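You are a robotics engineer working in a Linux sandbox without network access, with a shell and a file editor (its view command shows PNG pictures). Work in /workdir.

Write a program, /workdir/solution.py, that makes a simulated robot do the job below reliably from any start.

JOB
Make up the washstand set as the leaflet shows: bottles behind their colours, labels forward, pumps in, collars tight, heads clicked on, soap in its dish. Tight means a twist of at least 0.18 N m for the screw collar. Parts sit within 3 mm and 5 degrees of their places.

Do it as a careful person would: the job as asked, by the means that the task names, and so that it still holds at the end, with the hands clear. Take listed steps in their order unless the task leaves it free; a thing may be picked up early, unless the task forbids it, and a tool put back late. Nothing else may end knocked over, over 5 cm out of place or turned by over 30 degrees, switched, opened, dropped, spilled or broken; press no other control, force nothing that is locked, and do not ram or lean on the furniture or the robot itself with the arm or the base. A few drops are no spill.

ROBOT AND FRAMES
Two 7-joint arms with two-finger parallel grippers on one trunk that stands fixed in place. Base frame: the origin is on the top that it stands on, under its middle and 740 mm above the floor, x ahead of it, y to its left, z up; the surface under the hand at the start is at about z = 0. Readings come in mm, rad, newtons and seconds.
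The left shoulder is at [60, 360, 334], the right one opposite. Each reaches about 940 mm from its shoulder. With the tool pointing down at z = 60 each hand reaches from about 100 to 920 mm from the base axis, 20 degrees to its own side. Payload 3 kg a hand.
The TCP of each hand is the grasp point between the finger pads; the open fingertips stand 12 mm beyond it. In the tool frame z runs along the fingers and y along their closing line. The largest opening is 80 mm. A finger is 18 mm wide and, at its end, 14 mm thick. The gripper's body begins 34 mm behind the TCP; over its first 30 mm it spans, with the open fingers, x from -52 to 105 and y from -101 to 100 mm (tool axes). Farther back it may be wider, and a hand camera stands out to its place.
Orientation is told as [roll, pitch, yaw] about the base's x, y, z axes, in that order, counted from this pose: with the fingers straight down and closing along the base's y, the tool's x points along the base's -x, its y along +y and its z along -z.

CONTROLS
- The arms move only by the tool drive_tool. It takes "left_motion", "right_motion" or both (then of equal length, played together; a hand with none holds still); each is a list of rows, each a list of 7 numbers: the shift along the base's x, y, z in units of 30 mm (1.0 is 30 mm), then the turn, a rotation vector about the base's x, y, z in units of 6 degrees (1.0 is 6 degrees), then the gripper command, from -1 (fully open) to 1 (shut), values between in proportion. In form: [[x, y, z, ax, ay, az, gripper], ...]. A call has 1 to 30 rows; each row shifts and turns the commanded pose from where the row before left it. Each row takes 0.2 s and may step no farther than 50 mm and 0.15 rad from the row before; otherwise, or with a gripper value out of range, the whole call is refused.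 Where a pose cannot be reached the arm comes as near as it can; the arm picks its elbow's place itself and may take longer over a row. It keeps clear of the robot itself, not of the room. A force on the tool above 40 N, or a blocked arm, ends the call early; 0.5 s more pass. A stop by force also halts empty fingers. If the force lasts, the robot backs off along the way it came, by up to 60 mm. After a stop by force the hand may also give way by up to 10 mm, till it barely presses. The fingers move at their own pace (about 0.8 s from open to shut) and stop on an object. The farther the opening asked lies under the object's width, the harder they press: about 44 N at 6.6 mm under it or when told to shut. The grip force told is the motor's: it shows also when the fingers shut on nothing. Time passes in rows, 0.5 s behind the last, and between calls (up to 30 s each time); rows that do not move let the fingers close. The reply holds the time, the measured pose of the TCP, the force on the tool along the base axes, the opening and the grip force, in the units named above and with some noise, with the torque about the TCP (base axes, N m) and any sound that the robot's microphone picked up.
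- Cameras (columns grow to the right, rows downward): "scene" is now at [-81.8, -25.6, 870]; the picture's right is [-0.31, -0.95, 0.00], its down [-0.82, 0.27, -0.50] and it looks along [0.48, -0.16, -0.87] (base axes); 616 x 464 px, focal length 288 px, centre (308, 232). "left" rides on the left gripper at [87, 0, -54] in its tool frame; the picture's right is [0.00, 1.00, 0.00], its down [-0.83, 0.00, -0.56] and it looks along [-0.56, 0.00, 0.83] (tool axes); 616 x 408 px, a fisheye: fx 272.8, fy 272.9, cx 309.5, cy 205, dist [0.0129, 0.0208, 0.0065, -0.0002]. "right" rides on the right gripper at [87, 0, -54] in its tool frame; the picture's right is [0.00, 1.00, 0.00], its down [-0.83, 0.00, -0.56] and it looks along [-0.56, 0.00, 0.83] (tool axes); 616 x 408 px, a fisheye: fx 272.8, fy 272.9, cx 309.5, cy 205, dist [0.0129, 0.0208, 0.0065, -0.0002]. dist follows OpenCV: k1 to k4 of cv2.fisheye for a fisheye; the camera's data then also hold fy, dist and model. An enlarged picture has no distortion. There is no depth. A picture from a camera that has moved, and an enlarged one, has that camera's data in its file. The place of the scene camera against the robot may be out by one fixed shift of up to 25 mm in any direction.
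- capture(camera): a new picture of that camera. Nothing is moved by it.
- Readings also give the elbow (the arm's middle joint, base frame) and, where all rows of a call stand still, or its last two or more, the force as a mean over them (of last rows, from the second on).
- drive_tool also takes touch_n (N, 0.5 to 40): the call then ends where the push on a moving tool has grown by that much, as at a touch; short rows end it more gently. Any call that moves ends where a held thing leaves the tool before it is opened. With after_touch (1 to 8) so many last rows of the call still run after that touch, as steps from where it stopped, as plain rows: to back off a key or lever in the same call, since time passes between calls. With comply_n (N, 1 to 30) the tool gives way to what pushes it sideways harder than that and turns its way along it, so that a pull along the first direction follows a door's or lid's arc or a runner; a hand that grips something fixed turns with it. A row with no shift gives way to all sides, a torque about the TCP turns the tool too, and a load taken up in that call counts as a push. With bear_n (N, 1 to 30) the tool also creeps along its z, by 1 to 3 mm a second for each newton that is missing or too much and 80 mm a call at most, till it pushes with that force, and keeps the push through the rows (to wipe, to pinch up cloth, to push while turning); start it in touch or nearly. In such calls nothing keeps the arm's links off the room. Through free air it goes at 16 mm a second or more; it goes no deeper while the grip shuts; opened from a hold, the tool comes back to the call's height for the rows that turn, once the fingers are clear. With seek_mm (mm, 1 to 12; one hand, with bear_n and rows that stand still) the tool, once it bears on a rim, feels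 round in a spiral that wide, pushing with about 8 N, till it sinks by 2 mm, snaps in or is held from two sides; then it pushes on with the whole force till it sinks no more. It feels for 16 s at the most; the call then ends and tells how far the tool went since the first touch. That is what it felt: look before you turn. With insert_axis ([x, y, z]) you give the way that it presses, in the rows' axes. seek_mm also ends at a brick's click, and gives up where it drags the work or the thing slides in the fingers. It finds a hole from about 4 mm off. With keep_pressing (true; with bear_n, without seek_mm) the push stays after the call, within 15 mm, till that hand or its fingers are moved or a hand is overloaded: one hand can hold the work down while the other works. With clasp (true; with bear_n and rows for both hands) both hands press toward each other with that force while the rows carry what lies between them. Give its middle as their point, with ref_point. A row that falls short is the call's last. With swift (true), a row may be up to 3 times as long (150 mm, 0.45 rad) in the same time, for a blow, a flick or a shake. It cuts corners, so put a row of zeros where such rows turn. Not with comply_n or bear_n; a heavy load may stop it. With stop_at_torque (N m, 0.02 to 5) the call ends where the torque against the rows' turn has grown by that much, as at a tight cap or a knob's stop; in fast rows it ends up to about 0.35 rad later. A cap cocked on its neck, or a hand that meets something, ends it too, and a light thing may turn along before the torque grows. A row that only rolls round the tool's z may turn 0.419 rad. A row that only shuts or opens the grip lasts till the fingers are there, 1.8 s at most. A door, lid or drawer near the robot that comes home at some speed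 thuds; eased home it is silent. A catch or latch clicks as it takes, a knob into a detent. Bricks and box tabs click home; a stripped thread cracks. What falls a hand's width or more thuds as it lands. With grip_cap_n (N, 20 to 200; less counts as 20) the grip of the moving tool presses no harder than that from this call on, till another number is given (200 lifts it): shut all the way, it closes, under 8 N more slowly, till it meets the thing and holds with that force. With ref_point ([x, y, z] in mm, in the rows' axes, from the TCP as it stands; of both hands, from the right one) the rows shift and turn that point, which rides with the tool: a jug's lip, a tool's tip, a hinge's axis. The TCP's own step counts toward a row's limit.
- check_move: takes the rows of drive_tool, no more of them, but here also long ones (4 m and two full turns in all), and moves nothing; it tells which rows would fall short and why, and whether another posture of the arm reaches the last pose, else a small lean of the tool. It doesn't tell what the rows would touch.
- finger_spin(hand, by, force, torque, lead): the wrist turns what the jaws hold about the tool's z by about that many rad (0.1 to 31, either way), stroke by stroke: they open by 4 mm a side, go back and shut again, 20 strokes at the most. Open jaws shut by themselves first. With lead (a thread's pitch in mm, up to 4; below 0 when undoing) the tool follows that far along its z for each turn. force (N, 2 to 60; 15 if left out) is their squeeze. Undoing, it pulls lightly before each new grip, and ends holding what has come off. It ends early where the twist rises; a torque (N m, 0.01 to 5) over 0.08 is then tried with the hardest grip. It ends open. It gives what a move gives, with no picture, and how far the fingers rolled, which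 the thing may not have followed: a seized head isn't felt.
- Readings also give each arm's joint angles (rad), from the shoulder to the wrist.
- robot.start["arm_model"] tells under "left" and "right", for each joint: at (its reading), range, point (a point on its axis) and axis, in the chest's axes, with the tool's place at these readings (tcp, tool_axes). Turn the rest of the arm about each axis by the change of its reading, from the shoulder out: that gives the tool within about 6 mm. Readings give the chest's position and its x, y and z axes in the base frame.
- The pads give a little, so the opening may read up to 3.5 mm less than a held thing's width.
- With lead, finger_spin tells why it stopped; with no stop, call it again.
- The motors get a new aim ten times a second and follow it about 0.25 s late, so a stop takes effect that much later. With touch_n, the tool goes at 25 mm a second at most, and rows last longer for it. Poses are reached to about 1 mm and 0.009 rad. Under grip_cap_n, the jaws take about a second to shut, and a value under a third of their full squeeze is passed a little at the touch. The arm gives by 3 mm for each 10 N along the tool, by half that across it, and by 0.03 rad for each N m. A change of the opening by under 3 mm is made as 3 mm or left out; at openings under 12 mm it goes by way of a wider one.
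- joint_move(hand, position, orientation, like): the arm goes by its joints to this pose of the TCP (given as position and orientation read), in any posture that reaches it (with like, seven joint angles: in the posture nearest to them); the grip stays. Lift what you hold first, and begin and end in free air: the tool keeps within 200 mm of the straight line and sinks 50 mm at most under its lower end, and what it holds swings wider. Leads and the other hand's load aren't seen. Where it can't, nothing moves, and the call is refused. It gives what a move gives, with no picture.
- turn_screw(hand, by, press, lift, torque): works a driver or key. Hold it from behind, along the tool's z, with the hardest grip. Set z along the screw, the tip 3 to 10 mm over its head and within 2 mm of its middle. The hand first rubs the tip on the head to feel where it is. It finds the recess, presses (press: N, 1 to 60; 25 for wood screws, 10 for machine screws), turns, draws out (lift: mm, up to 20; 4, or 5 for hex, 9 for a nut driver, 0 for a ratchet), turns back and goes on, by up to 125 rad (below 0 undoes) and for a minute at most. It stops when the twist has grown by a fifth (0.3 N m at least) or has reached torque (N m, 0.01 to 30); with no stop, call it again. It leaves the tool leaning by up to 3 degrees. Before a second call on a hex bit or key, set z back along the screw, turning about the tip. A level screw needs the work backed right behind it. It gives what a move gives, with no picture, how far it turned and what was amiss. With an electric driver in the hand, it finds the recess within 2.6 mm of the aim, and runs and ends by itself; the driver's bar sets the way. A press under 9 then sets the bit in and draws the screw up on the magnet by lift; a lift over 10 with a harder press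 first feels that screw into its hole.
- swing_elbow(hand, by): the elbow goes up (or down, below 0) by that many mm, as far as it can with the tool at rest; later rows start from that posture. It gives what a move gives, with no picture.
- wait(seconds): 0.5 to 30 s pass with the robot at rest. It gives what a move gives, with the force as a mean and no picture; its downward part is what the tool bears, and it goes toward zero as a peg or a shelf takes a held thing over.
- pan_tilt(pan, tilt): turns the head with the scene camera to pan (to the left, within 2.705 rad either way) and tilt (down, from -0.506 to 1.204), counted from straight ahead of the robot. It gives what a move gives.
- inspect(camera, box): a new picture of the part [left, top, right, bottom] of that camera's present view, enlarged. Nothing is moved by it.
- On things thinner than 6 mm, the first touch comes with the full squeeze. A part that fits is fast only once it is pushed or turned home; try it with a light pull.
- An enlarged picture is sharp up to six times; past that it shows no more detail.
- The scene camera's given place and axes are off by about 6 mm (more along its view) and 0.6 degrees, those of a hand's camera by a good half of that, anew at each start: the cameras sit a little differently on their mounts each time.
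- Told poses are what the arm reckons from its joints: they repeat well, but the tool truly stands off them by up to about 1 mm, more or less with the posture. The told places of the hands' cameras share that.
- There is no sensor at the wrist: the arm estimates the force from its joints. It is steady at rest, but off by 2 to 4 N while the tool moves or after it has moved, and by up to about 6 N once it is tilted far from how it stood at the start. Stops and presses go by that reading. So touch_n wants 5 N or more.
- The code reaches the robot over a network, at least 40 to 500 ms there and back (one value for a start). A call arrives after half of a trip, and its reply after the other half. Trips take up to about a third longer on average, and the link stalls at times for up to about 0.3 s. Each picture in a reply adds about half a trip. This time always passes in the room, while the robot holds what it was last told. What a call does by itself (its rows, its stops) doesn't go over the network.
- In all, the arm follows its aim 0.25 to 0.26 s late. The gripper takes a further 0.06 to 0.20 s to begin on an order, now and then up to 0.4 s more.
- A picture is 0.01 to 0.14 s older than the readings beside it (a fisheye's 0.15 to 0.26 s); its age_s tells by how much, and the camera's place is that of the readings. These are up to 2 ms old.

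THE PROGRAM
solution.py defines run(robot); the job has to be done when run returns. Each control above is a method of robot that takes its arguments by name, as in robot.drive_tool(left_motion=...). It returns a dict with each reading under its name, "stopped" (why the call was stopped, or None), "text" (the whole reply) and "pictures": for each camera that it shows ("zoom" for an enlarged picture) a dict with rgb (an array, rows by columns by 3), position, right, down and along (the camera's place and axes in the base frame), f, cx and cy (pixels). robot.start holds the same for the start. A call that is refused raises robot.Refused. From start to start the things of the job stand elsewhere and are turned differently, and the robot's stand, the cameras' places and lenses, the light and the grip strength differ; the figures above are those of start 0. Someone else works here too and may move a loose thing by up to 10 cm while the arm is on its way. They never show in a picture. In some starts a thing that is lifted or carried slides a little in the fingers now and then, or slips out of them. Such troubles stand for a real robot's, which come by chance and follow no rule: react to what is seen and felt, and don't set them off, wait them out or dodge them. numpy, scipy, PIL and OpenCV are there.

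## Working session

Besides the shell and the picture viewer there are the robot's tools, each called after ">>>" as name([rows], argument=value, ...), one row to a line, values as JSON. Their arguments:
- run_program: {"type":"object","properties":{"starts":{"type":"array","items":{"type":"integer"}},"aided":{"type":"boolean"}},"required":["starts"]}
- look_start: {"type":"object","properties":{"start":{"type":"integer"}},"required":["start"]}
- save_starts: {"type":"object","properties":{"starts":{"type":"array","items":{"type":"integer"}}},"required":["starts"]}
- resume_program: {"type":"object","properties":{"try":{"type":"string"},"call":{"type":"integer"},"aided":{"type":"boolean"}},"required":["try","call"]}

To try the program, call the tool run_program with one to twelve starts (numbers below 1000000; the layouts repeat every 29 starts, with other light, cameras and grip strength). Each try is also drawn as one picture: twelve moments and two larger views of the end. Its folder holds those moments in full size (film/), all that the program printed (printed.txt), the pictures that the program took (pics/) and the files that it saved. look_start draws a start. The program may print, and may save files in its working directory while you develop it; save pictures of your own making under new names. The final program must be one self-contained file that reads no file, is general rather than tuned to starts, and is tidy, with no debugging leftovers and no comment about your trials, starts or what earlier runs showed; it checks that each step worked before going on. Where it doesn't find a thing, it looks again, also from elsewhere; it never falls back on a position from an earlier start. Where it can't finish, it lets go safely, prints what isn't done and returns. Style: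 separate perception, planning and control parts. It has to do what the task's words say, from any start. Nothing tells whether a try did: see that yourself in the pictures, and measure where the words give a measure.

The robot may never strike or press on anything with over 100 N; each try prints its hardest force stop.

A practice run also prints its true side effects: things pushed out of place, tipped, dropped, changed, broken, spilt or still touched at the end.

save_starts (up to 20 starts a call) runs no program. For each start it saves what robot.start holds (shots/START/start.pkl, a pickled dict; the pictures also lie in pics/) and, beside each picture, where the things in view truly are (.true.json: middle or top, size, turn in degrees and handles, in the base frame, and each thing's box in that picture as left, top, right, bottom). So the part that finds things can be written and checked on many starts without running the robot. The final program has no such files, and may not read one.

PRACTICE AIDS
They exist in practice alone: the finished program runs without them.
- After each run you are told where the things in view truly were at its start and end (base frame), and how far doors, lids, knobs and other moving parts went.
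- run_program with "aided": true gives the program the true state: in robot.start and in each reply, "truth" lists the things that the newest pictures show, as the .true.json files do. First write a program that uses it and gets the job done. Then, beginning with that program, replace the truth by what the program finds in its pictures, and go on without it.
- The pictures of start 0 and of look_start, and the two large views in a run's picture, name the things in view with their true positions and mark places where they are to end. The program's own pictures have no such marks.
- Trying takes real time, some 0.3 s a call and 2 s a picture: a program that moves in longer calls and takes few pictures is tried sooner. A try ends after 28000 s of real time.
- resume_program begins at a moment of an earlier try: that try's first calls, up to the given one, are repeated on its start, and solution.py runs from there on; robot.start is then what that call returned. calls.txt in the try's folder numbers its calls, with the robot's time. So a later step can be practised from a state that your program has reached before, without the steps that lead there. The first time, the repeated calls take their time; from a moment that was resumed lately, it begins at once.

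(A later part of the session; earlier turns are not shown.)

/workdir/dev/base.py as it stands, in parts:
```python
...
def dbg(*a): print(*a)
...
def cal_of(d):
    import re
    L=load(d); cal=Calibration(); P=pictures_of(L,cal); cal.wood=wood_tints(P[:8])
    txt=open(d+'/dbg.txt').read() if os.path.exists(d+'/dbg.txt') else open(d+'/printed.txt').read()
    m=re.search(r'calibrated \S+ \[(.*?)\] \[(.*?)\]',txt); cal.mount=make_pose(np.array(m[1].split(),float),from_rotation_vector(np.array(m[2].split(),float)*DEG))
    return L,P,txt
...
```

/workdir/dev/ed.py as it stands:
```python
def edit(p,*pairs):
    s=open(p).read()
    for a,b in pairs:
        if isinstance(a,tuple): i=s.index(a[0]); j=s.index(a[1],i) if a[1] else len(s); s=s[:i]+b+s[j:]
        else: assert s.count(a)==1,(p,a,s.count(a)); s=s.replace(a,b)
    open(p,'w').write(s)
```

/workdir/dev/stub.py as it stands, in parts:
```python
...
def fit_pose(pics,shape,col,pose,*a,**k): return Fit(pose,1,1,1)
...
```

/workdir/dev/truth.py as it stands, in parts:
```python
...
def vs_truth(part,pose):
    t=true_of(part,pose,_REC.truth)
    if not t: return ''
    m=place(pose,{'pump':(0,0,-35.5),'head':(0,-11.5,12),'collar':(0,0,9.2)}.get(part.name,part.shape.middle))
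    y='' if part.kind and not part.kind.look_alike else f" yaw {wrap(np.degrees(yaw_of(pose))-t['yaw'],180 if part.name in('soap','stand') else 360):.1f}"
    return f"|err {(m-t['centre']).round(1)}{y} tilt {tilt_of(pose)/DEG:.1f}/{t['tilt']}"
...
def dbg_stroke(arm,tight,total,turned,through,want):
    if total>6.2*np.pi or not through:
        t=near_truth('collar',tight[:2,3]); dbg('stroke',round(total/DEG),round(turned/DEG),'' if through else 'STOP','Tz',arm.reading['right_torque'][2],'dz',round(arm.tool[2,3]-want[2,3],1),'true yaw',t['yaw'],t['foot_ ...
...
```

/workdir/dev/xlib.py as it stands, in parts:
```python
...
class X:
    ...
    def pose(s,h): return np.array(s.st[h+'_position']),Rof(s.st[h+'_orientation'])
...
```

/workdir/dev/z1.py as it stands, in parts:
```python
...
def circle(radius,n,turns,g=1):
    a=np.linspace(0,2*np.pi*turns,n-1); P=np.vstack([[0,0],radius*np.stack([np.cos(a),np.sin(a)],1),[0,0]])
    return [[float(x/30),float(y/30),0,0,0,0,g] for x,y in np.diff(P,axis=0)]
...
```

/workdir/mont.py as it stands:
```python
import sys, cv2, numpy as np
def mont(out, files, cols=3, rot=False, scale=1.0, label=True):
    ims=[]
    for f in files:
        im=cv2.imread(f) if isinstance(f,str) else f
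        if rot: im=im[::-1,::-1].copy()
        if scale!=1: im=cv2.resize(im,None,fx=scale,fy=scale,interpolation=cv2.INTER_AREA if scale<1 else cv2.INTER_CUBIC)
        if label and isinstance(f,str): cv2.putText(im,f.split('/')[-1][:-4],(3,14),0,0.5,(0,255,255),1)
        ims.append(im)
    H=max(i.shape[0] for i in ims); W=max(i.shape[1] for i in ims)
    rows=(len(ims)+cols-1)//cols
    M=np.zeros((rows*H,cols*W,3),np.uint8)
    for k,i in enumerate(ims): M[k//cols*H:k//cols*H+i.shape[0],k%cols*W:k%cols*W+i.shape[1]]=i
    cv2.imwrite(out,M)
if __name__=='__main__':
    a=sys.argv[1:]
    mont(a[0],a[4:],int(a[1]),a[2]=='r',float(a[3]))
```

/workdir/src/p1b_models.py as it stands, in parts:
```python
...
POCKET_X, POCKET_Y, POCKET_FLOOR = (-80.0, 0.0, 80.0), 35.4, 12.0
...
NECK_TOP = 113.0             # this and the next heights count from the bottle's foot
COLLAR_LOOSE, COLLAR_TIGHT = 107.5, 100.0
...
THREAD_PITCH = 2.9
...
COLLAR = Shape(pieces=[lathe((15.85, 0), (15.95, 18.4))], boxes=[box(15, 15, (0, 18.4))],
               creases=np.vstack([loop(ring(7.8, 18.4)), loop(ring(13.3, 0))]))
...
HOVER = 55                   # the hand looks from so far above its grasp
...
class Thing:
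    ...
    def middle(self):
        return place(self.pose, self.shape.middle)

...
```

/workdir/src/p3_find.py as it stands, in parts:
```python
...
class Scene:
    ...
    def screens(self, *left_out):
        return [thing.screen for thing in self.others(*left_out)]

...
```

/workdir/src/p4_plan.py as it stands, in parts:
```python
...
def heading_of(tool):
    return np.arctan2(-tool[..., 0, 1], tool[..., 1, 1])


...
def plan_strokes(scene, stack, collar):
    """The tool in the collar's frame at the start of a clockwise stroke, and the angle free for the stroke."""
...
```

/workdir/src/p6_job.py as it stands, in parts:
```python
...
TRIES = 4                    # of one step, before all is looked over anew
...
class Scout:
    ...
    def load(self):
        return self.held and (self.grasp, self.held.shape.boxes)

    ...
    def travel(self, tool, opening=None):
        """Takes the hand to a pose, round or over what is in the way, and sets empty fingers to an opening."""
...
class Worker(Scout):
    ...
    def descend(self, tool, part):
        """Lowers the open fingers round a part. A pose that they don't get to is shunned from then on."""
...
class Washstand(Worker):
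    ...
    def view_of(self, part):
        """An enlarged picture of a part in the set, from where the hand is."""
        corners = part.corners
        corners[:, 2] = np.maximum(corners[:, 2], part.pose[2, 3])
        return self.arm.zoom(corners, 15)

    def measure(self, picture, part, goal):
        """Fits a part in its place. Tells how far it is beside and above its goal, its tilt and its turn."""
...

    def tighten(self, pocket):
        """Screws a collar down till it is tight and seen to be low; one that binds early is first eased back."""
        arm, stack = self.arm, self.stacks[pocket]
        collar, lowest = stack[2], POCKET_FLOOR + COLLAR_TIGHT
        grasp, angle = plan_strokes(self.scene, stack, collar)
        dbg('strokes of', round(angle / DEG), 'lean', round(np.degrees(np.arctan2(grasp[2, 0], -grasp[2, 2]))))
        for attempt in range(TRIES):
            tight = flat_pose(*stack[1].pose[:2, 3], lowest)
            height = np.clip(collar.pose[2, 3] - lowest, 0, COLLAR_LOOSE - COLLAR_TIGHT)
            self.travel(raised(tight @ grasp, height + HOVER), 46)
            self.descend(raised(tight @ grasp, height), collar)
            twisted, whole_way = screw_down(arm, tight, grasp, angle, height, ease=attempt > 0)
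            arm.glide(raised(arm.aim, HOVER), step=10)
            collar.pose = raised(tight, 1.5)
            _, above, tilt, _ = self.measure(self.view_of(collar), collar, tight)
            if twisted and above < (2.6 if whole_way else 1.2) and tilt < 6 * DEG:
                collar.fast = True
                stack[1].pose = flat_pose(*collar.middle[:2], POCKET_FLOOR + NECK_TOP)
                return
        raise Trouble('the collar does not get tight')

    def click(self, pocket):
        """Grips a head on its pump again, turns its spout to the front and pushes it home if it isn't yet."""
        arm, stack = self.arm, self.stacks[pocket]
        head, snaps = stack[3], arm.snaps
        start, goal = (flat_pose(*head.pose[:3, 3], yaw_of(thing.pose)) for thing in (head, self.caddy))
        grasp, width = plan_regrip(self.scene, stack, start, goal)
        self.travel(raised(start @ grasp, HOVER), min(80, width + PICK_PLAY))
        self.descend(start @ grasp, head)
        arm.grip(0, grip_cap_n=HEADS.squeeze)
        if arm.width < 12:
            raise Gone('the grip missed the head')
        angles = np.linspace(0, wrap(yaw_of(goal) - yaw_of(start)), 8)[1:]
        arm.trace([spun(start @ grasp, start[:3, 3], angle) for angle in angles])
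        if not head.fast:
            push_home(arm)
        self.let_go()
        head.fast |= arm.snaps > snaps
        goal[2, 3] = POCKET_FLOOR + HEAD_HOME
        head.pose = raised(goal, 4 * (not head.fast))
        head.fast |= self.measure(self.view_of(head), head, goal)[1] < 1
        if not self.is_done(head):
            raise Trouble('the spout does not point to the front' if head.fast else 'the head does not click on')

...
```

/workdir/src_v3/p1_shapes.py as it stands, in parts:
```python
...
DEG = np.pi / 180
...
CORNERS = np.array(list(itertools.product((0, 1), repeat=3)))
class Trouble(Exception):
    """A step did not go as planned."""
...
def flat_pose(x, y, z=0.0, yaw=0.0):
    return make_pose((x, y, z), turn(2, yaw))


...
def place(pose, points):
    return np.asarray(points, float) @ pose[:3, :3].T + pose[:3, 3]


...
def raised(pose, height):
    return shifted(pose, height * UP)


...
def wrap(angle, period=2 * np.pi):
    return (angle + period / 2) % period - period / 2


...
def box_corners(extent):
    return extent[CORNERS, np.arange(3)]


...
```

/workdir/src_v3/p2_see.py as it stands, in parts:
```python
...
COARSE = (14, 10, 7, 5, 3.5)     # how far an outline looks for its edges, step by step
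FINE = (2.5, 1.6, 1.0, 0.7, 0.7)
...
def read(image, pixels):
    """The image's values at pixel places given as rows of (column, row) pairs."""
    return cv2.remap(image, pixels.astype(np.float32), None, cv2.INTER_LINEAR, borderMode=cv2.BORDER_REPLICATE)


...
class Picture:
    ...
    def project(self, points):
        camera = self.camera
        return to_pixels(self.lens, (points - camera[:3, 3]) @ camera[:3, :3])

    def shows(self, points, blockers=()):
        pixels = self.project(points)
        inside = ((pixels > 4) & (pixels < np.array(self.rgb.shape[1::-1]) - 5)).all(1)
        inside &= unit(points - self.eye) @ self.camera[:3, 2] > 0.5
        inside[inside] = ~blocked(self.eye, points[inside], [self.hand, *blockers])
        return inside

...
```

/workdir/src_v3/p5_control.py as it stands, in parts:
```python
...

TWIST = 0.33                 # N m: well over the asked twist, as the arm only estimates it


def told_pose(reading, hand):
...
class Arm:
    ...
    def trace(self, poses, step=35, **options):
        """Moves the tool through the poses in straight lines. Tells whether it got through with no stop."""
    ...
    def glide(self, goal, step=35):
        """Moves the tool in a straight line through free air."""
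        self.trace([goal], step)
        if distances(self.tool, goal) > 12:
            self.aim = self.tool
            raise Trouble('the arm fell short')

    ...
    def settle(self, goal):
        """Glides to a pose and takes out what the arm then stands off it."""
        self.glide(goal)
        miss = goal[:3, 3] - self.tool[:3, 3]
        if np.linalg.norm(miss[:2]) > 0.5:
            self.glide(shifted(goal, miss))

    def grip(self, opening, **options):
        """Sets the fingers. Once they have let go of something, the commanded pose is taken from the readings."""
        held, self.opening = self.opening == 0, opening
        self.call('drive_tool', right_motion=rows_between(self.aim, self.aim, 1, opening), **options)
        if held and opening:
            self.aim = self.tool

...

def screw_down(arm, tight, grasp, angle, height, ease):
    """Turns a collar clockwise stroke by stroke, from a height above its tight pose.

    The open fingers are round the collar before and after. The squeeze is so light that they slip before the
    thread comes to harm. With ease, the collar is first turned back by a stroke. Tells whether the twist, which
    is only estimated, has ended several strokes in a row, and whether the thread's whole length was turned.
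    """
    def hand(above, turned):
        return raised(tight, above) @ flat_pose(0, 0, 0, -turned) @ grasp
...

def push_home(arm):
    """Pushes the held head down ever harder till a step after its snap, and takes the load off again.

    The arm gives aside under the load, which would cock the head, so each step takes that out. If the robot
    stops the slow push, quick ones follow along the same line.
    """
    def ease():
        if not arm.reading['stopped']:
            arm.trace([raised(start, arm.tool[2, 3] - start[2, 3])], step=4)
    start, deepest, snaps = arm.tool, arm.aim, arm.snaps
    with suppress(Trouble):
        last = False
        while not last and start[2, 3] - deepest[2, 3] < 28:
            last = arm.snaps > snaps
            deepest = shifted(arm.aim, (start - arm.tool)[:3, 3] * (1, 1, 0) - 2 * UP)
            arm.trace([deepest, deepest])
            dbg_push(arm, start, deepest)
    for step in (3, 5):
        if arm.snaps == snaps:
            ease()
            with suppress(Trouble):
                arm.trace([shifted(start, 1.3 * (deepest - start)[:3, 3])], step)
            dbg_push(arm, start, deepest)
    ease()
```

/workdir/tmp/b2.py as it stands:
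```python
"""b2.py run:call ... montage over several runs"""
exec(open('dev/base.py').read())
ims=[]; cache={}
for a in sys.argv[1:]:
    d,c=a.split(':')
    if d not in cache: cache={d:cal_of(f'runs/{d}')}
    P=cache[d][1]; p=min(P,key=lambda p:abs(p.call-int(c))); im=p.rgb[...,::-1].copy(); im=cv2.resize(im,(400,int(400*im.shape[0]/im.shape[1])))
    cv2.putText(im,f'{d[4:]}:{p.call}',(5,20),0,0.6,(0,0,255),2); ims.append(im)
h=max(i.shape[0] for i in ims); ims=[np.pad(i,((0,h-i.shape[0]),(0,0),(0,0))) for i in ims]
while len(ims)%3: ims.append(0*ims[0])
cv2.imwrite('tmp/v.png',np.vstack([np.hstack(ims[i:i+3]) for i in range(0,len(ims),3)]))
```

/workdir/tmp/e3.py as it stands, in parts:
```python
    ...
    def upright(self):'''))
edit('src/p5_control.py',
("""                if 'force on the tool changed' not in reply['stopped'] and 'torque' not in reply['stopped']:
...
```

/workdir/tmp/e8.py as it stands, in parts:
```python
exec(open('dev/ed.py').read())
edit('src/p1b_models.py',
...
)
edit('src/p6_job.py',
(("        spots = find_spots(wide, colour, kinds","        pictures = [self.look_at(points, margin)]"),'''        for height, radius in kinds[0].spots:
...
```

```bash
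cd /workdir; grep -n "spot\|TROUBLE\|in seat" runs/030_start38/dbg.txt | sed -n 8,60p | sed 's/  */ /g; s/|err.*//' | cut -c1-110 | head -50; ls runs/030_start38 runs/030_start38/film | head -40; python3 - <<'E'
import json,glob
t=json.load(open(sorted(glob.glob('/workdir/shots/9/pics/*scene*.true.json'))[0]))
for x in (t if isinstance(t,list) else t['things']):
    if any(k in x['name'] for k in ('stand','peg','board','rack')): print(x)
E
```

```text
19:[53] spot black 0 [ 620. -480. 17.] head 0.87 0.95 1.0 0 
20:[55] spot black 0 [ 528. -400. 17.] head 0.9 0.91 1.0 0 
21:[57] spot black 0 [ 572. -440. 17.] head 0.92 0.92 1.0 0 
121:[410] TROUBLE the arm was stopped: stopped (right hand): the held thing left the tool; the commanded pose 
123:[429] spot black 0 [52. 0. 17.] collar 0.44 0.61 0.59 86 
124:[434] spot black 0 [ 876. -748. 17.] collar 0.4 0.71 1.0 98 
126:[437] in seat head 0.29 0.45 [ 2.56 0.2 -2.88]
137:[474] in seat head 0.35 0.54 [-3.16 0.14 2.28]
138:[474] TROUBLE no black head was found
140:[496] spot black 0 [ 876. -700. 17.] collar 0.48 0.81 1.0 104 
141:[501] spot black 0 [48. -4. 17.] collar 0.44 0.65 0.37 91 
142:[505] spot black 0 [ 756. -808. 17.] head 0.23 0.32 1.0 0 
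143:[507] spot black 0 [ 820. -764. 17.] collar 0.48 0.83 1.0 97 
145:[510] in seat head 0.59 0.67 [ 8.38 3.36 -1.15]
146:[510] TROUBLE no black head was found
148:[531] spot black 0 [ 876. -708. 17.] collar 0.47 0.82 1.0 95 
149:[536] spot black 0 [48. 0. 17.] collar 0.43 0.57 0.35 89 
150:[540] spot black 0 [ 736. -840. 17.] collar 0.44 0.65 1.0 105 
152:[543] in seat head 0.69 0.74 [ 8.56 -0.33 -1.11]
154:[544] TROUBLE the head does not sit well in its place
159:[561] TROUBLE the head is not where it was
161:[584] spot black 0 [ 876. -700. 17.] collar 0.41 0.69 1.0 97 
162:[586] spot black 0 [ 848. -732. 17.] collar 0.46 0.84 1.0 102 
163:[590] spot black 0 [52. -4. 17.] head 0.44 0.52 0.32 90 
164:[594] spot black 0 [484. -48. 17.] collar 0.65 0.87 0.26 0 
165:[597] spot black 0 [ 756. -808. 17.] collar 0.4 0.7 1.0 94 
167:[601] in seat head 0.29 0.44 [ 2.97 -0.52 5.77]
168:[601] TROUBLE no black head was found
170:[622] spot black 0 [ 876. -708. 17.] collar 0.48 0.82 1.0 96 
171:[626] spot black 0 [ 740. -840. 17.] collar 0.33 0.53 1.0 80 
172:[628] spot black 0 [ 844. -732. 17.] collar 0.44 0.75 1.0 104 
173:[632] spot black 0 [48. 0. 17.] collar 0.39 0.55 0.38 89 
175:[635] in seat head 0.61 0.62 [ 5.29 -8.2 -0.63]
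176:[635] TROUBLE no black head was found
178:[652] spot black 0 [52. 4. 17.] collar 0.45 0.59 0.58 102 
179:[656] spot black 0 [ 848. -732. 17.] collar 0.49 0.86 1.0 104 
180:[658] spot black 0 [ 876. -688. 17.] collar 0.39 0.71 1.0 96 
181:[660] spot black 0 [ 876. -744. 17.] collar 0.44 0.66 1.0 93 
183:[663] in seat head 0.38 0.49 [6.38 4.81 7.36]
184:[663] TROUBLE no black head was found
186:[685] spot black 0 [ 876. -696. 17.] collar 0.37 0.71 1.0 79 
187:[687] spot black 0 [ 844. -732. 17.] collar 0.42 0.71 1.0 104 
188:[691] spot black 0 [52. -4. 17.] collar 0.41 0.53 0.68 84 
189:[695] spot black 0 [ 756. -804. 17.] head 0.27 0.37 1.0 0 
191:[698] in seat head 0.74 0.82 [-1.8 -1.57 1.68]
193:[699] TROUBLE the head does not sit well in its place
198:[719] TROUBLE the head is not where it was
200:[736] spot pink 0 [ 212. -208. 17.] soap 1.0 1.0 1.0 0 
201:[738] spot black 0 [52. 4. 17.] collar 0.41 0.54 0.39 92 
202:[743] spot black 0 [ 876. -692. 17.] collar 0.35 0.62 1.0 81 
runs/030_start38:
calls.txt
dbg.txt
film
film.png
log.pkl
pics
printed.txt
solution.py

runs/030_start38/film:
00_0s.png
01_51s.png
02_100s.png
03_140s.png
04_225s.png
05_348s.png
06_540s.png
07_707s.png
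08_873s.png
09_1025s.png
10_1261s.png
11_1477s.png
{'name': 'washstand set leaflet', 'centre': [582.0, 26.0, 133.0], 'size': [420.0, 193.0, 265.0], 'yaw': -48.0, 'tilt': 0, 'foot_top_z': [0.0, 265.0], 'box': [160, 147, 288, 263]}
{'name': 'peg board', 'centre': [575.0, -446.0, 8.0], 'size': [180.0, 44.0, 16.0], 'yaw': -41.0, 'tilt': 0, 'foot_top_z': [0.0, 16.0], 'box': [338, 169, 361, 200]}
```

```bash
cd /workdir; python3 tmp/b2.py 030_start38:414 030_start38:417 030_start38:420 030_start38:423 030_start38:480 030_start38:484 030_start38:698 030_start38:543 030_start38:429; python3 - <<'E'
import json,glob
t=json.load(open(sorted(glob.glob('/workdir/shots/9/pics/*scene*.true.json'))[0]))
for x in (t if isinstance(t,list) else t['things']): print(x['name'],x['centre'],x['size'],x['yaw'])
E
```

```text
cement caddy [426.0, -170.0, 18.0] [244.0, 146.0, 36.0] 45.0
yellow pump bottle [284.0, 53.0, 57.0] [52.0, 52.0, 113.0] -33.0
pump insert [607.0, -298.0, 89.0] [24.0, 24.0, 139.0] -51.0
green pump bottle [121.0, -74.0, 57.0] [52.0, 52.0, 113.0] 163.0
pump insert [645.0, -345.0, 89.0] [24.0, 24.0, 139.0] -51.0
purple pump bottle [270.0, -108.0, 57.0] [52.0, 52.0, 113.0] 31.0
pump insert [683.0, -391.0, 89.0] [24.0, 24.0, 139.0] -51.0
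pink soap cake [206.0, -207.0, 12.0] [62.0, 40.0, 24.0] 143.0
screw collar [379.0, -388.0, 9.0] [32.0, 32.0, 18.0] -41.0
pump head [536.0, -396.0, 20.0] [26.0, 49.0, 24.0] 139.0
screw collar [435.0, -417.0, 9.0] [32.0, 32.0, 18.0] -62.0
pump head [583.0, -437.0, 20.0] [26.0, 49.0, 24.0] 139.0
screw collar [528.0, -493.0, 9.0] [32.0, 32.0, 18.0] -156.0
pump head [629.0, -478.0, 20.0] [26.0, 49.0, 24.0] 139.0
washstand set leaflet [582.0, 26.0, 133.0] [420.0, 193.0, 265.0] -48.0
peg board [575.0, -446.0, 8.0] [180.0, 44.0, 16.0] -41.0
```

View /workdir/tmp/v.png

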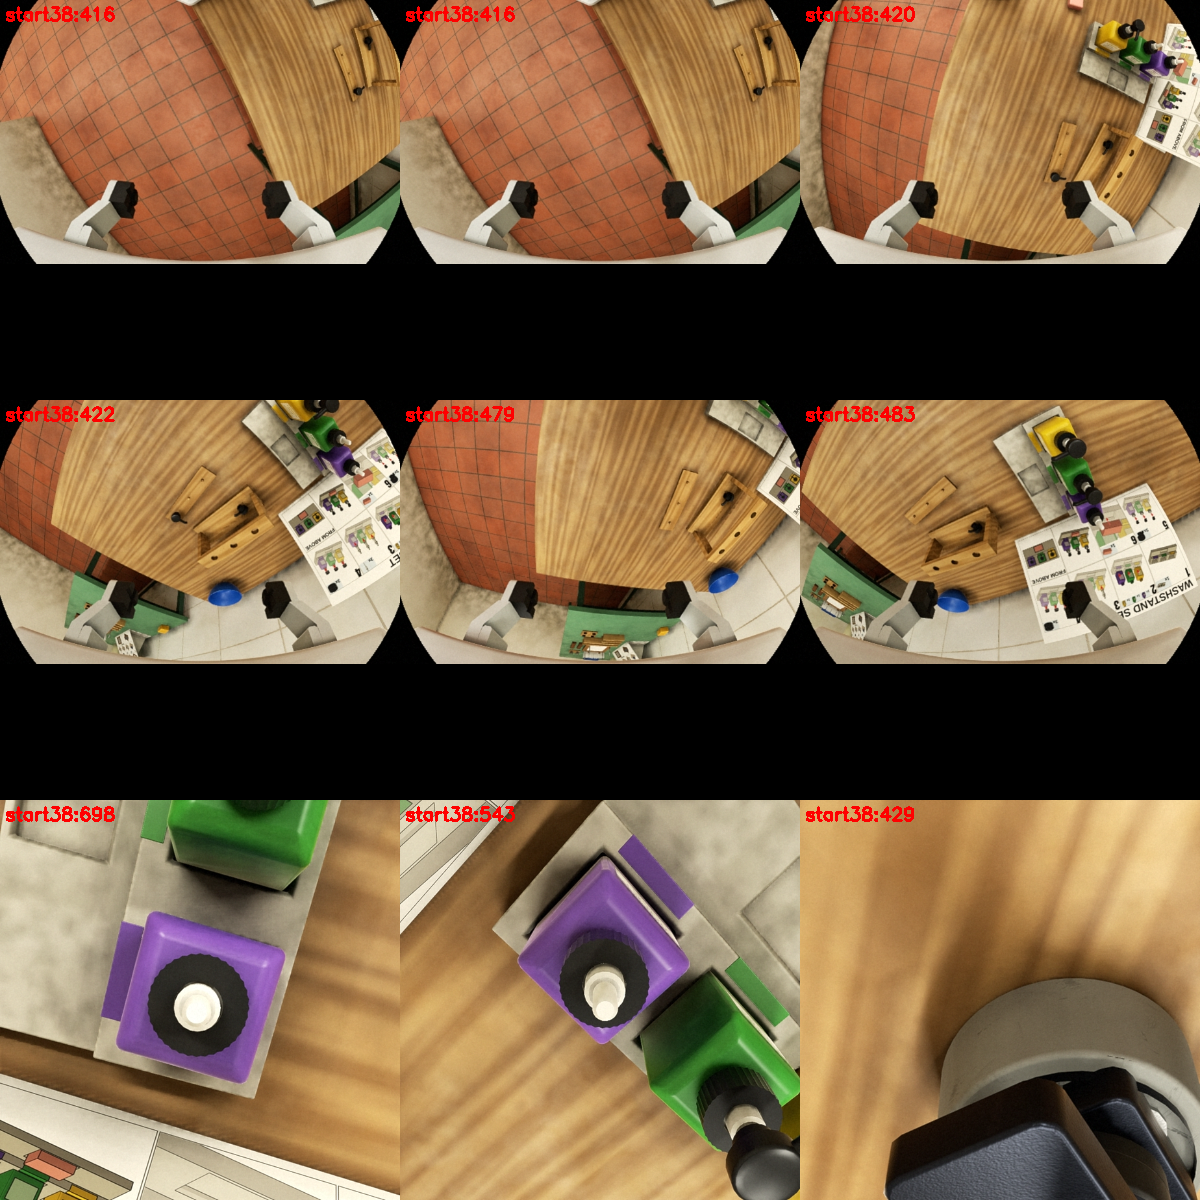

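```bash
cd /workdir; cat > tmp/c2.py <<'E'
exec(open('dev/base.py').read())
import glob,os
for d in sorted(glob.glob('runs/0*')):
    f=d+'/dbg.txt'
    if not os.path.exists(f) or not os.path.exists(d+'/log.pkl'): continue
    t=open(f).read()
    if 'left the tool' not in t and 'left the fingers' not in t: continue
    L=load(d)
    for i,(n,k,r) in enumerate(L):
        if isinstance(r,dict) and r.get('stopped') and 'left the tool' in r['stopped']:
            p=L[i-1][2]
            print(d[5:],i,n,'t',p.get('t'),r['t'],'from',p.get('right_position'),'w',p.get('right_grip_width'),'to',np.round(k.get('position',[0])).tolist(),'at',r['right_position'])
E
python3 tmp/c2.py | sed 's/, /,/g'; ls runs | wc -l
```

```text
027_start5 170 joint_move t 325.5 327.8 from [160.4,-82.1,142.0] w 51.5 to [160.0,-82.0,265.0] at [164.1,-78.5,254.4]
029_start30 687 drive_tool t 1261.0 1262.3 from [435.3,-116.5,167.8] w 25.1 to [0] at [432.5,-120.4,156.0]
029_start39 419 drive_tool t 814.6 815.9 from [628.6,-460.8,43.6] w 24.7 to [0] at [628.5,-460.7,82.9]
030_start36 385 drive_tool t 811.0 815.1 from [429.2,-130.0,131.0] w 30.7 to [0] at [429.1,-130.3,131.0]
030_start38 410 joint_move t 782.9 785.2 from [573.1,-445.3,154.8] w 24.3 to [517.0,-276.0,181.0] at [524.4,-288.4,180.2]
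105
```

```bash
cd /workdir; cat dev/z5.py; cat dev/truth.py; cat dev/base.py
```

```text
# recovery test: now and then the carried part is let fall on the way, and the job has to go on by itself
_job=run
def run(robot):
    rng=np.random.default_rng(int(abs(robot.start['left_position'][0])*10))
    todo=set(rng.choice(['collar','head','pump','soap','bottle'],2,replace=False,p=[.3,.3,.2,.1,.1]))
    aim=Worker.aim_load
    def aim_load(w,seat):
        part,arm=w.held,w.arm
        if part.kind.name in todo:
            todo.discard(part.kind.name); sc=w.scene
            places=open_places(sc,part); spot=places[rng.integers(min(3,len(places)))]; h=rng.uniform(110,170)+100*(part.kind is INSERTS)
            goals=np.array([flat_pose(*spot[:2],h,y*DEG)@w.grasp for y in ALL_ROUND]); c=Obstacles(sc,part).costs(goals,40); w.travel(goals[c.argmin()])
            a=rng.uniform(0,6.28); arm.opening=min(80,arm.width+14); arm.trace([shifted(arm.aim,25*turn(2,a)[:,0])],step=rng.uniform(5,15))
            arm.call('wait',seconds=2); arm.grip(0); dbg('DROP',part.name,spot,round(h))
        return aim(w,seat)
    Worker.aim_load=aim_load
    try: _job(robot)
    finally: Worker.aim_load=aim
def true_of(part,pose,truth):
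    key={'pump':'insert','head':'pump head'}.get(part.name,part.name.replace(' bottle',' pump bottle'))
    ts=[t for t in truth or [] if key in t['name']]; m=place(pose,part.shape.middle)
    return min(ts,key=lambda t:np.linalg.norm(np.array(t['centre'])-m)) if ts else None
def vs_truth(part,pose):
    t=true_of(part,pose,_REC.truth)
    if not t: return ''
    m=place(pose,{'pump':(0,0,-35.5),'head':(0,-11.5,12),'collar':(0,0,9.2)}.get(part.name,part.shape.middle))
    y='' if part.kind and not part.kind.look_alike else f" yaw {wrap(np.degrees(yaw_of(pose))-t['yaw'],180 if part.name in('soap','stand') else 360):.1f}"
    return f"|err {(m-t['centre']).round(1)}{y} tilt {tilt_of(pose)/DEG:.1f}/{t['tilt']}"
def dbg_scene(w):
    seen={}
    for n,k,r in _REC.log:
        if isinstance(r,dict):
            for t in r.get('truth') or []: seen[t['name'],tuple(t['centre'])]=t
    if not seen: return
    old,_REC.truth=_REC.truth,list(seen.values())
    dbg('scene:','; '.join(t.name+vs_truth(t,t.pose)[4:].split(' tilt')[0] for t in w.scene.things if t.name not in('mast','arm foot','wall','left hand')),w.colours); _REC.truth=old
def near_truth(key,xy):
    ts=[t for t in _REC.truth or [] if key in t['name']]
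    return min(ts,key=lambda t:np.linalg.norm(np.array(t['centre'][:2])-xy)) if ts else {'yaw':np.nan,'centre':[np.nan]*3,'foot_top_z':[np.nan]*2,'tilt':0}
def dbg_stroke(arm,tight,total,turned,through,want):
    if total>6.2*np.pi or not through:
        t=near_truth('collar',tight[:2,3]); dbg('stroke',round(total/DEG),round(turned/DEG),'' if through else 'STOP','Tz',arm.reading['right_torque'][2],'dz',round(arm.tool[2,3]-want[2,3],1),'true yaw',t['yaw'],t['foot_top_z'][0])
def dbg_push(arm,start,deep):
    h=near_truth('pump head',start[:2,3]); snap='snap' in arm.reading['text']
    if snap or arm.reading['stopped'] or globals().get('LOUD') or start[2,3]-deep[2,3]>23: dbg('PUSH','SNAP' if snap else '-','cmd',(deep-start)[:3,3],'moved',(arm.tool-start)[:3,3],'F',arm.reading['right_force'],'head z',h['centre'][2],'tilt',h['tilt'],'lean',round(np.degrees(np.arccos(-start[2,2]))))
import sys,pickle,json,glob,os,time; sys.path.insert(0,'.')
for f in sorted(glob.glob('src/p*.py'),key=lambda f:f.split('/')[1].split('_')[0]): exec(compile(open(f).read(),f,'exec'))
from mont import mont
np.set_printoptions(precision=2,suppress=True,linewidth=200)
def layout(s):
    T={}
    for c in ('scene','left','right'):
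        j=json.load(open(f'shots/{s}/pics/000_{c}.true.json')); j=j if isinstance(j,list) else j.get('things',j)
        for t in j: T[(t['name'],tuple(t['centre']))]=t
    return list(T.values())
def true_pose(t):
    n=t['name']; x,y,z=t['centre']; a=t['yaw']*DEG
    if 'pump head' in n: return flat_pose(x-11.5*np.sin(a),y+11.5*np.cos(a),z-12,a)
    if 'insert' in n: return flat_pose(x,y,z+35.5,a)
    return flat_pose(x,y,t['foot_top_z'][0],a)
def true_things(ts):
    out=[]
    for t in ts:
        n=t['name']; T=true_pose(t)
        if 'caddy' in n: out.append(Thing('caddy',CADDY,T,'pale'))
        elif 'bottle' in n: out.append(Thing(n.split()[0]+' bottle',BOTTLE,T,n.split()[0],BOTTLES))
        elif 'insert' in n: out.append(Thing('pump',INSERT,T,'pale',INSERTS))
        elif 'collar' in n: out.append(Thing('collar',COLLAR,T,'black',COLLARS))
        elif 'pump head' in n: out.append(Thing('head',HEAD,T,'black',HEADS))
        elif 'soap' in n: out.append(Thing('soap',SOAP,T,'pink',SOAPS))
        elif 'leaflet' in n: out+=[Thing('leaflet',LEAFLET,T),Thing('wall',WALL,T)]
    ins=[t for t in out if t.kind is INSERTS]
    if len(ins)==3: out.append(Thing('stand',STAND,flat_pose(*np.mean([t.pose[:2,3] for t in ins],0),0,yaw_of(ins[0].pose))))
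    return out+[Thing('mast',MAST,np.eye(4)),Thing('arm foot',ARM_FOOT,flat_pose(*SHOULDER[:2])),Thing('arm foot',ARM_FOOT,flat_pose(*LEFT_SHOULDER[:2]))]
def dbg(*a): print(*a)
def load(run):
    run=glob.glob(f'runs/{int(run):03d}_*')[0] if str(run).isdigit() else run
    L=pickle.load(open(run+'/log.pkl','rb'))
    for n,k,r in L:
        if isinstance(r,dict):
            for v in (r.get('pictures') or {}).values(): v['rgb']=cv2.imdecode(np.frombuffer(v['rgb'],np.uint8),1)
    return L
def pictures_of(L,cal):
    st={}; out=[]
    for i,(n,k,r) in enumerate(L):
        if not isinstance(r,dict): continue
        st.update(r)
        if n in('capture','inspect'):
            p=Picture(list(r['pictures'].values())[0],cal,(told_pose(st,'right'),hand_screens(st['right_grip_width']))); p.truth=r.get('truth'); p.call=i; p.st=dict(st); out.append(p)
    return out
def overlay(p,shape,pose,col=(0,0,255),im=None,blockers=()):
    im=p.rgb[...,::-1].copy() if im is None else im
    pts,_,_=outline(p,shape,pose,400); pts=pts[p.shows(pts,blockers)]
    for u,v in p.project(pts): cv2.circle(im,(int(round(u)),int(round(v))),0,col,-1)
    return im
def cal_of(d):
    import re
    L=load(d); cal=Calibration(); P=pictures_of(L,cal); cal.wood=wood_tints(P[:8])
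    txt=open(d+'/dbg.txt').read() if os.path.exists(d+'/dbg.txt') else open(d+'/printed.txt').read()
    m=re.search(r'calibrated \S+ \[(.*?)\] \[(.*?)\]',txt); cal.mount=make_pose(np.array(m[1].split(),float),from_rotation_vector(np.array(m[2].split(),float)*DEG))
    return L,P,txt
def calls_of(txt,word):
    import re
    return [int(x) for x in re.findall(r'\[(\d+)\] '+word,txt)]
def nearest_truth(p,key,point=None):
    point=p.hand[0][:3,3] if point is None else point
    return min([t for t in p.truth if key in t['name']],key=lambda t:np.linalg.norm(np.array(t['centre'])-point))
```

```bash
cd /workdir; cat > tmp/c3.py <<'E'
exec(open('dev/base.py').read())
L,P,txt=cal_of('runs/030_start38')
S=flat_pose(645,-344.7,0,-51*DEG)
boxes=eval(sys.argv[1])
ims=[]
for p in P:
    if p.call<400 or p.lens.get('model')!='fisheye': continue
    c=place(S,[(0,0,60)])
    if not p.shows(c)[0]: continue
    u,v=p.project(c)[0]
    if not(70<u<546 and 70<v<338): continue
    k=4; im=cv2.resize(p.rgb[int(v)-70:int(v)+70,int(u)-70:int(u)+70,::-1],None,fx=k,fy=k,interpolation=cv2.INTER_CUBIC)
    for b in boxes:
        cs=box_corners(b)
        for i in range(8):
            for j in range(i):
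                if (CORNERS[i]!=CORNERS[j]).sum()==1:
                    for q in (p.project(place(S,np.linspace(cs[i],cs[j],14)))-(int(u)-70,int(v)-70)+0.5)*k: cv2.circle(im,(int(q[0]),int(q[1])),1,(255,0,0),-1)
    ims.append(im)
    if len(ims)==4: break
cv2.imwrite('tmp/v.png',np.vstack([np.hstack(ims[:2]),np.hstack(ims[2:4])]))
E
python3 tmp/c3.py "[box(100,40,(0,10)),box(100,18,(114,124)),box((90,100),18,(10,114)),box((-100,-90),18,(10,114))]"
```

```text
(no output)
```

View /workdir/tmp/v.png

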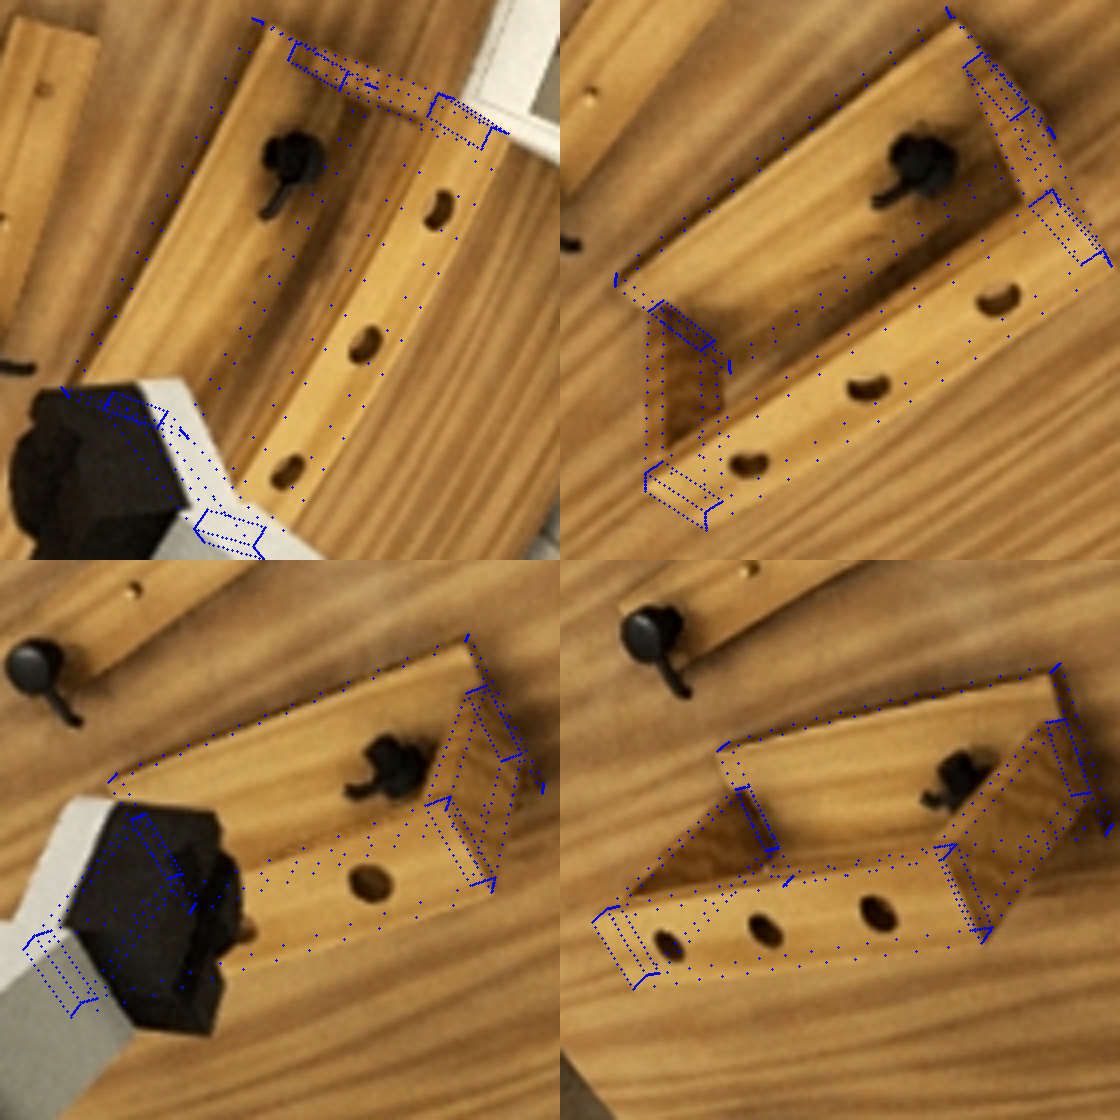

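```bash
cd /workdir; python3 - <<'E'
import glob,re,collections
ends=[];thr=0
for f in sorted(glob.glob('runs/02[5-9]*/dbg.txt')+glob.glob('runs/03*/dbg.txt')):
    seq=[]
    for l in open(f):
        m=re.search(r'\] stroke (\d+) (-?\d+) (STOP)? ?Tz (\S+)',l)
        if m: seq.append((int(m[1]),int(m[2]),bool(m[3])))
        elif 'check collar' in l and seq:
            ends.append((f[5:17],seq)); seq=[]
import numpy as np
print(len(ends))
last=np.array([s[-1][0] for _,s in ends]); print(np.percentile(last,[0,5,25,50,75,90,95,100]))
first=np.array([s[-3][0] for _,s in ends if len(s)>=3]); print(np.percentile(first,[0,5,25,50,75,90,95,100]))
for f,s in ends:
    if s[-1][0]>1080: print(f,[(a,b,'S' if c else '') for a,b,c in s if a>800][:14])
fin=np.array([b for _,s in ends for a,b,c in s[-2:]]); print(np.percentile(fin,[5,25,50,75,90,95,100]))
E
```

```text
106
[ 915.    919.    928.25  937.5   956.25 1063.5  1155.75 1254.  ]
[ 905.   907.   913.   921.5  934.5 1041.5 1131.5 1229. ]
027_start11/ [(1040, 79, 'S'), (1060, 20, 'S'), (1082, 22, 'S')]
027_start12/ [(849, 39, 'S'), (881, 32, 'S'), (1103, 4, 'S'), (1124, 21, 'S'), (1146, 22, 'S')]
027_start13/ [(1043, 22, 'S'), (1140, 60, ''), (1158, 18, 'S'), (1163, 3, 'S'), (1200, 37, ''), (1229, 29, 'S'), (1248, 20, 'S'), (1254, 5, 'S')]
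027_start7/d [(864, 24, 'S'), (1004, 102, 'S'), (1056, 14, 'S'), (1067, 12, 'S'), (1081, 14, 'S')]
029_start34/ [(1144, 63, 'S'), (1152, 9, 'S'), (1161, 9, 'S')]
029_start39/ [(1155, 74, 'S'), (1173, 17, 'S'), (1190, 17, 'S')]
030_start42/ [(1141, 60, ''), (1202, 60, ''), (1218, 17, 'S'), (1223, 2, 'S'), (1238, 15, 'S')]
030_start44/ [(1095, 67, 'S'), (1102, 7, 'S'), (1110, 8, 'S')]
030_start46/ [(1141, 61, 'S'), (1152, 10, 'S'), (1160, 8, 'S')]
030_start47/ [(1139, 120, ''), (1146, 7, 'S'), (1154, 8, 'S'), (1159, 6, 'S')]
[ 1.55  2.    5.   10.   17.   21.   29.  ]
```

```bash
cd /workdir; cat dev/ed.py; cat > tmp/e1.py <<'E'
exec(open('dev/ed.py').read())
edit('src/p5_control.py',
("""TWIST = 0.33                 # N m: well over the asked twist, as the arm only estimates it
""","""TWIST = 0.33                 # N m: well over the asked twist, as the arm only estimates it
SHORT_STROKE = 32 * DEG      # in a longer one, a collar that no longer turns could roll out from between the pads
"""),
(("def screw_down(","def push_home("),'''def screw_down(arm, locate, grasp, angle, height, ease):
    """Turns a collar clockwise stroke by stroke, from a height above its tight pose.

    The open fingers are round the collar before and after. The squeeze is so light that they slip before the
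    thread comes to harm. As the bottle wanders in its pocket, locate tells that pose anew now and then.
    With ease, the collar is first turned back by a stroke. Tells whether the twist, which is only estimated,
    has ended several strokes in a row, and whether the thread's whole length was turned.
    """
    def hand(above, turned):
        return raised(tight, above) @ flat_pose(0, 0, 0, -turned) @ grasp

    def arc(start, end, step=0.125):
        return np.linspace(start, end, 2 + int(abs(end - start) / step))[1:]

    tight = locate(height)
    if ease:
        arm.trace([hand(height, turned) for turned in arc(0, angle)])
        arm.grip(0, grip_cap_n=42)
        arm.trace([hand(height, turned) for turned in arc(angle, 0)])
        arm.grip(44)
    loose, thread = (2 * np.pi * min(height + more, COLLAR_LOOSE - COLLAR_TIGHT - 0.2) / THREAD_PITCH + ease * angle
                     for more in (-0.6, 1.3))
    total = stops = 0
    for count in itertools.count(1):
        span = min(angle, max(SHORT_STROKE, 0 if stops else loose - total))
        turns = np.r_[0, arc(0, span, 2 * DEG if stops else 0.125)]
        heights = np.maximum(0, height - THREAD_PITCH * turns / (2 * np.pi))
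        arm.settle(hand(height, 0))
        arm.grip(0, grip_cap_n=np.interp(total - thread, (2 * np.pi, 5 * np.pi), (27, 42)))
        if not 28 < arm.width < 35:
            raise (Gone if arm.width < 26 else Trouble)('the grip missed the collar')
        through = arm.trace([hand(*pair) for pair in zip(heights[1:], turns[1:])], stop_at_torque=TWIST)
        turned = wrap(heading_of(hand(0, 0)) - heading_of(arm.tool))
        height, total = np.interp(turned, turns, heights), total + max(turned, 5 * DEG)
        stops = 0 if through else stops + 1
        dbg_stroke(arm, tight, total, turned, through, hand(height, turned))
        arm.grip(44)
        if stops >= (3 if total > thread else 7) or total > thread + 7 * np.pi:
            return stops >= 3, total > thread
        arm.trace([hand(height, back) for back in arc(turned, 0)])
        if count % 2 == 0:
            tight = locate(height)


'''))
edit('src/p6_job.py',
(("    def tighten(self, pocket):","    def click(self"),'''    def tighten(self, pocket):
        """Screws a collar down till it is tight and seen to be low; one that binds early is first eased back."""
        def tight():
            return flat_pose(*stack[1].pose[:2, 3], POCKET_FLOOR + COLLAR_TIGHT)

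        def locate(height):
            fit = fit_pose([self.view_of(collar)], COLLAR, collar.colour, raised(tight(), height),
                           (2, 2, 1.5, 0.02, 0.02, 1e-4), self.scene.screens(collar), COARSE[3:] + FINE)
            dbg('locate', round(fit.score, 2), round(fit.sharp, 2), round(fit.seen, 2), (fit.pose - raised(tight(), height))[:3, 3], vs_truth(collar, fit.pose))
            if fit.certain:
                collar.pose = fit.pose
                stack[1].pose = flat_pose(*collar.middle[:2], POCKET_FLOOR + NECK_TOP)
            return tight()

        arm, stack = self.arm, self.stacks[pocket]
        collar = stack[2]
        grasp, angle = plan_strokes(self.scene, stack, collar)
        dbg('strokes of', round(angle / DEG), 'lean', round(np.degrees(np.arctan2(grasp[2, 0], -grasp[2, 2]))))
        for attempt in range(TRIES):
            height = np.clip((collar.pose - tight())[2, 3], 0, COLLAR_LOOSE - COLLAR_TIGHT)
            self.travel(raised(tight() @ grasp, height + HOVER), 46)
            self.descend(raised(tight() @ grasp, height), collar)
            twisted, whole_way = screw_down(arm, locate, grasp, angle, height, ease=attempt > 0)
            arm.glide(raised(arm.aim, HOVER), step=10)
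            collar.pose = raised(tight(), 1.5)
            _, above, tilt, _ = self.measure(self.view_of(collar), collar, tight())
            if twisted and above < (2.6 if whole_way else 1.2) and tilt < 6 * DEG:
                collar.fast = True
                stack[1].pose = flat_pose(*collar.middle[:2], POCKET_FLOOR + NECK_TOP)
                return
        raise Trouble('the collar does not get tight')

'''))
E
python3 tmp/e1.py; grep -n "def descend" -A16 src/p6_job.py; grep -n "def confirm" -A16 src/p6_job.py
```

```text
def edit(p,*pairs):
    s=open(p).read()
    for a,b in pairs:
        if isinstance(a,tuple): i=s.index(a[0]); j=s.index(a[1],i) if a[1] else len(s); s=s[:i]+b+s[j:]
        else: assert s.count(a)==1,(p,a,s.count(a)); s=s.replace(a,b)
    open(p,'w').write(s)
288:    def descend(self, tool, part):
289-        """Lowers the open fingers round a part. A pose that they don't get to is shunned from then on."""
290-        with suppress(Trouble):
291-            touched = self.arm.feel(tool, step=5, force=8)
292-            if distances(self.arm.tool, tool) < (4 if touched else 6):
293-                return
294-        self.scene.barred.append(tool)
295-        raise Trouble(f'the hand did not get down to the {part.name}')
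296-
297-    def take(self, plan):
298-        """Looks at a part from above its grasp, grips it and lifts it. A fallen part is gripped gently, low down."""
299-        arm, part = self.arm, plan.part
300-        self.confirm(part, arm.zoom(part.corners, 15))
301-        tool = part.pose @ plan.pick
302-        arm.settle(raised(tool, plan.hover))
303-        self.descend(raised(arm.aim, -plan.hover), part)
304-        if table_gaps(tool[None], finger_boxes(arm.width))[0] < 2 and arm.feel(raised(arm.aim, -4), step=1.5):
276:    def confirm(self, part, picture):
277-        """Fits a loose part anew. It has to be about where it was; if it isn't seen, it is forgotten."""
278-        fit, before = fit_resting(picture, part, self.scene.screens(part)), copy.copy(part)
279-        dbg('take', part.name, 'score', round(fit.score, 2), 'sharp', round(fit.sharp, 2), 'seen', round(fit.seen, 2), 'moved', round(distances(fit.pose, part.pose), 1), vs_truth(part, fit.pose))
280-        part.pose = fit.pose
281-        moved = angle_between(part.pose, before.pose) > 12 * DEG or np.linalg.norm(part.middle - before.middle) > 8
282-        seen = fit.score > LIKELY and fit.sharp > (0.85 if moved else 0.6)
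283-        if not seen or moved and part.kind is BOTTLES:
284-            self.forget(part)
285-        if moved or not seen:
286-            raise Trouble(f'the {part.name} is not where it was')
287-
288-    def descend(self, tool, part):
289-        """Lowers the open fingers round a part. A pose that they don't get to is shunned from then on."""
290-        with suppress(Trouble):
291-            touched = self.arm.feel(tool, step=5, force=8)
292-            if distances(self.arm.tool, tool) < (4 if touched else 6):
```

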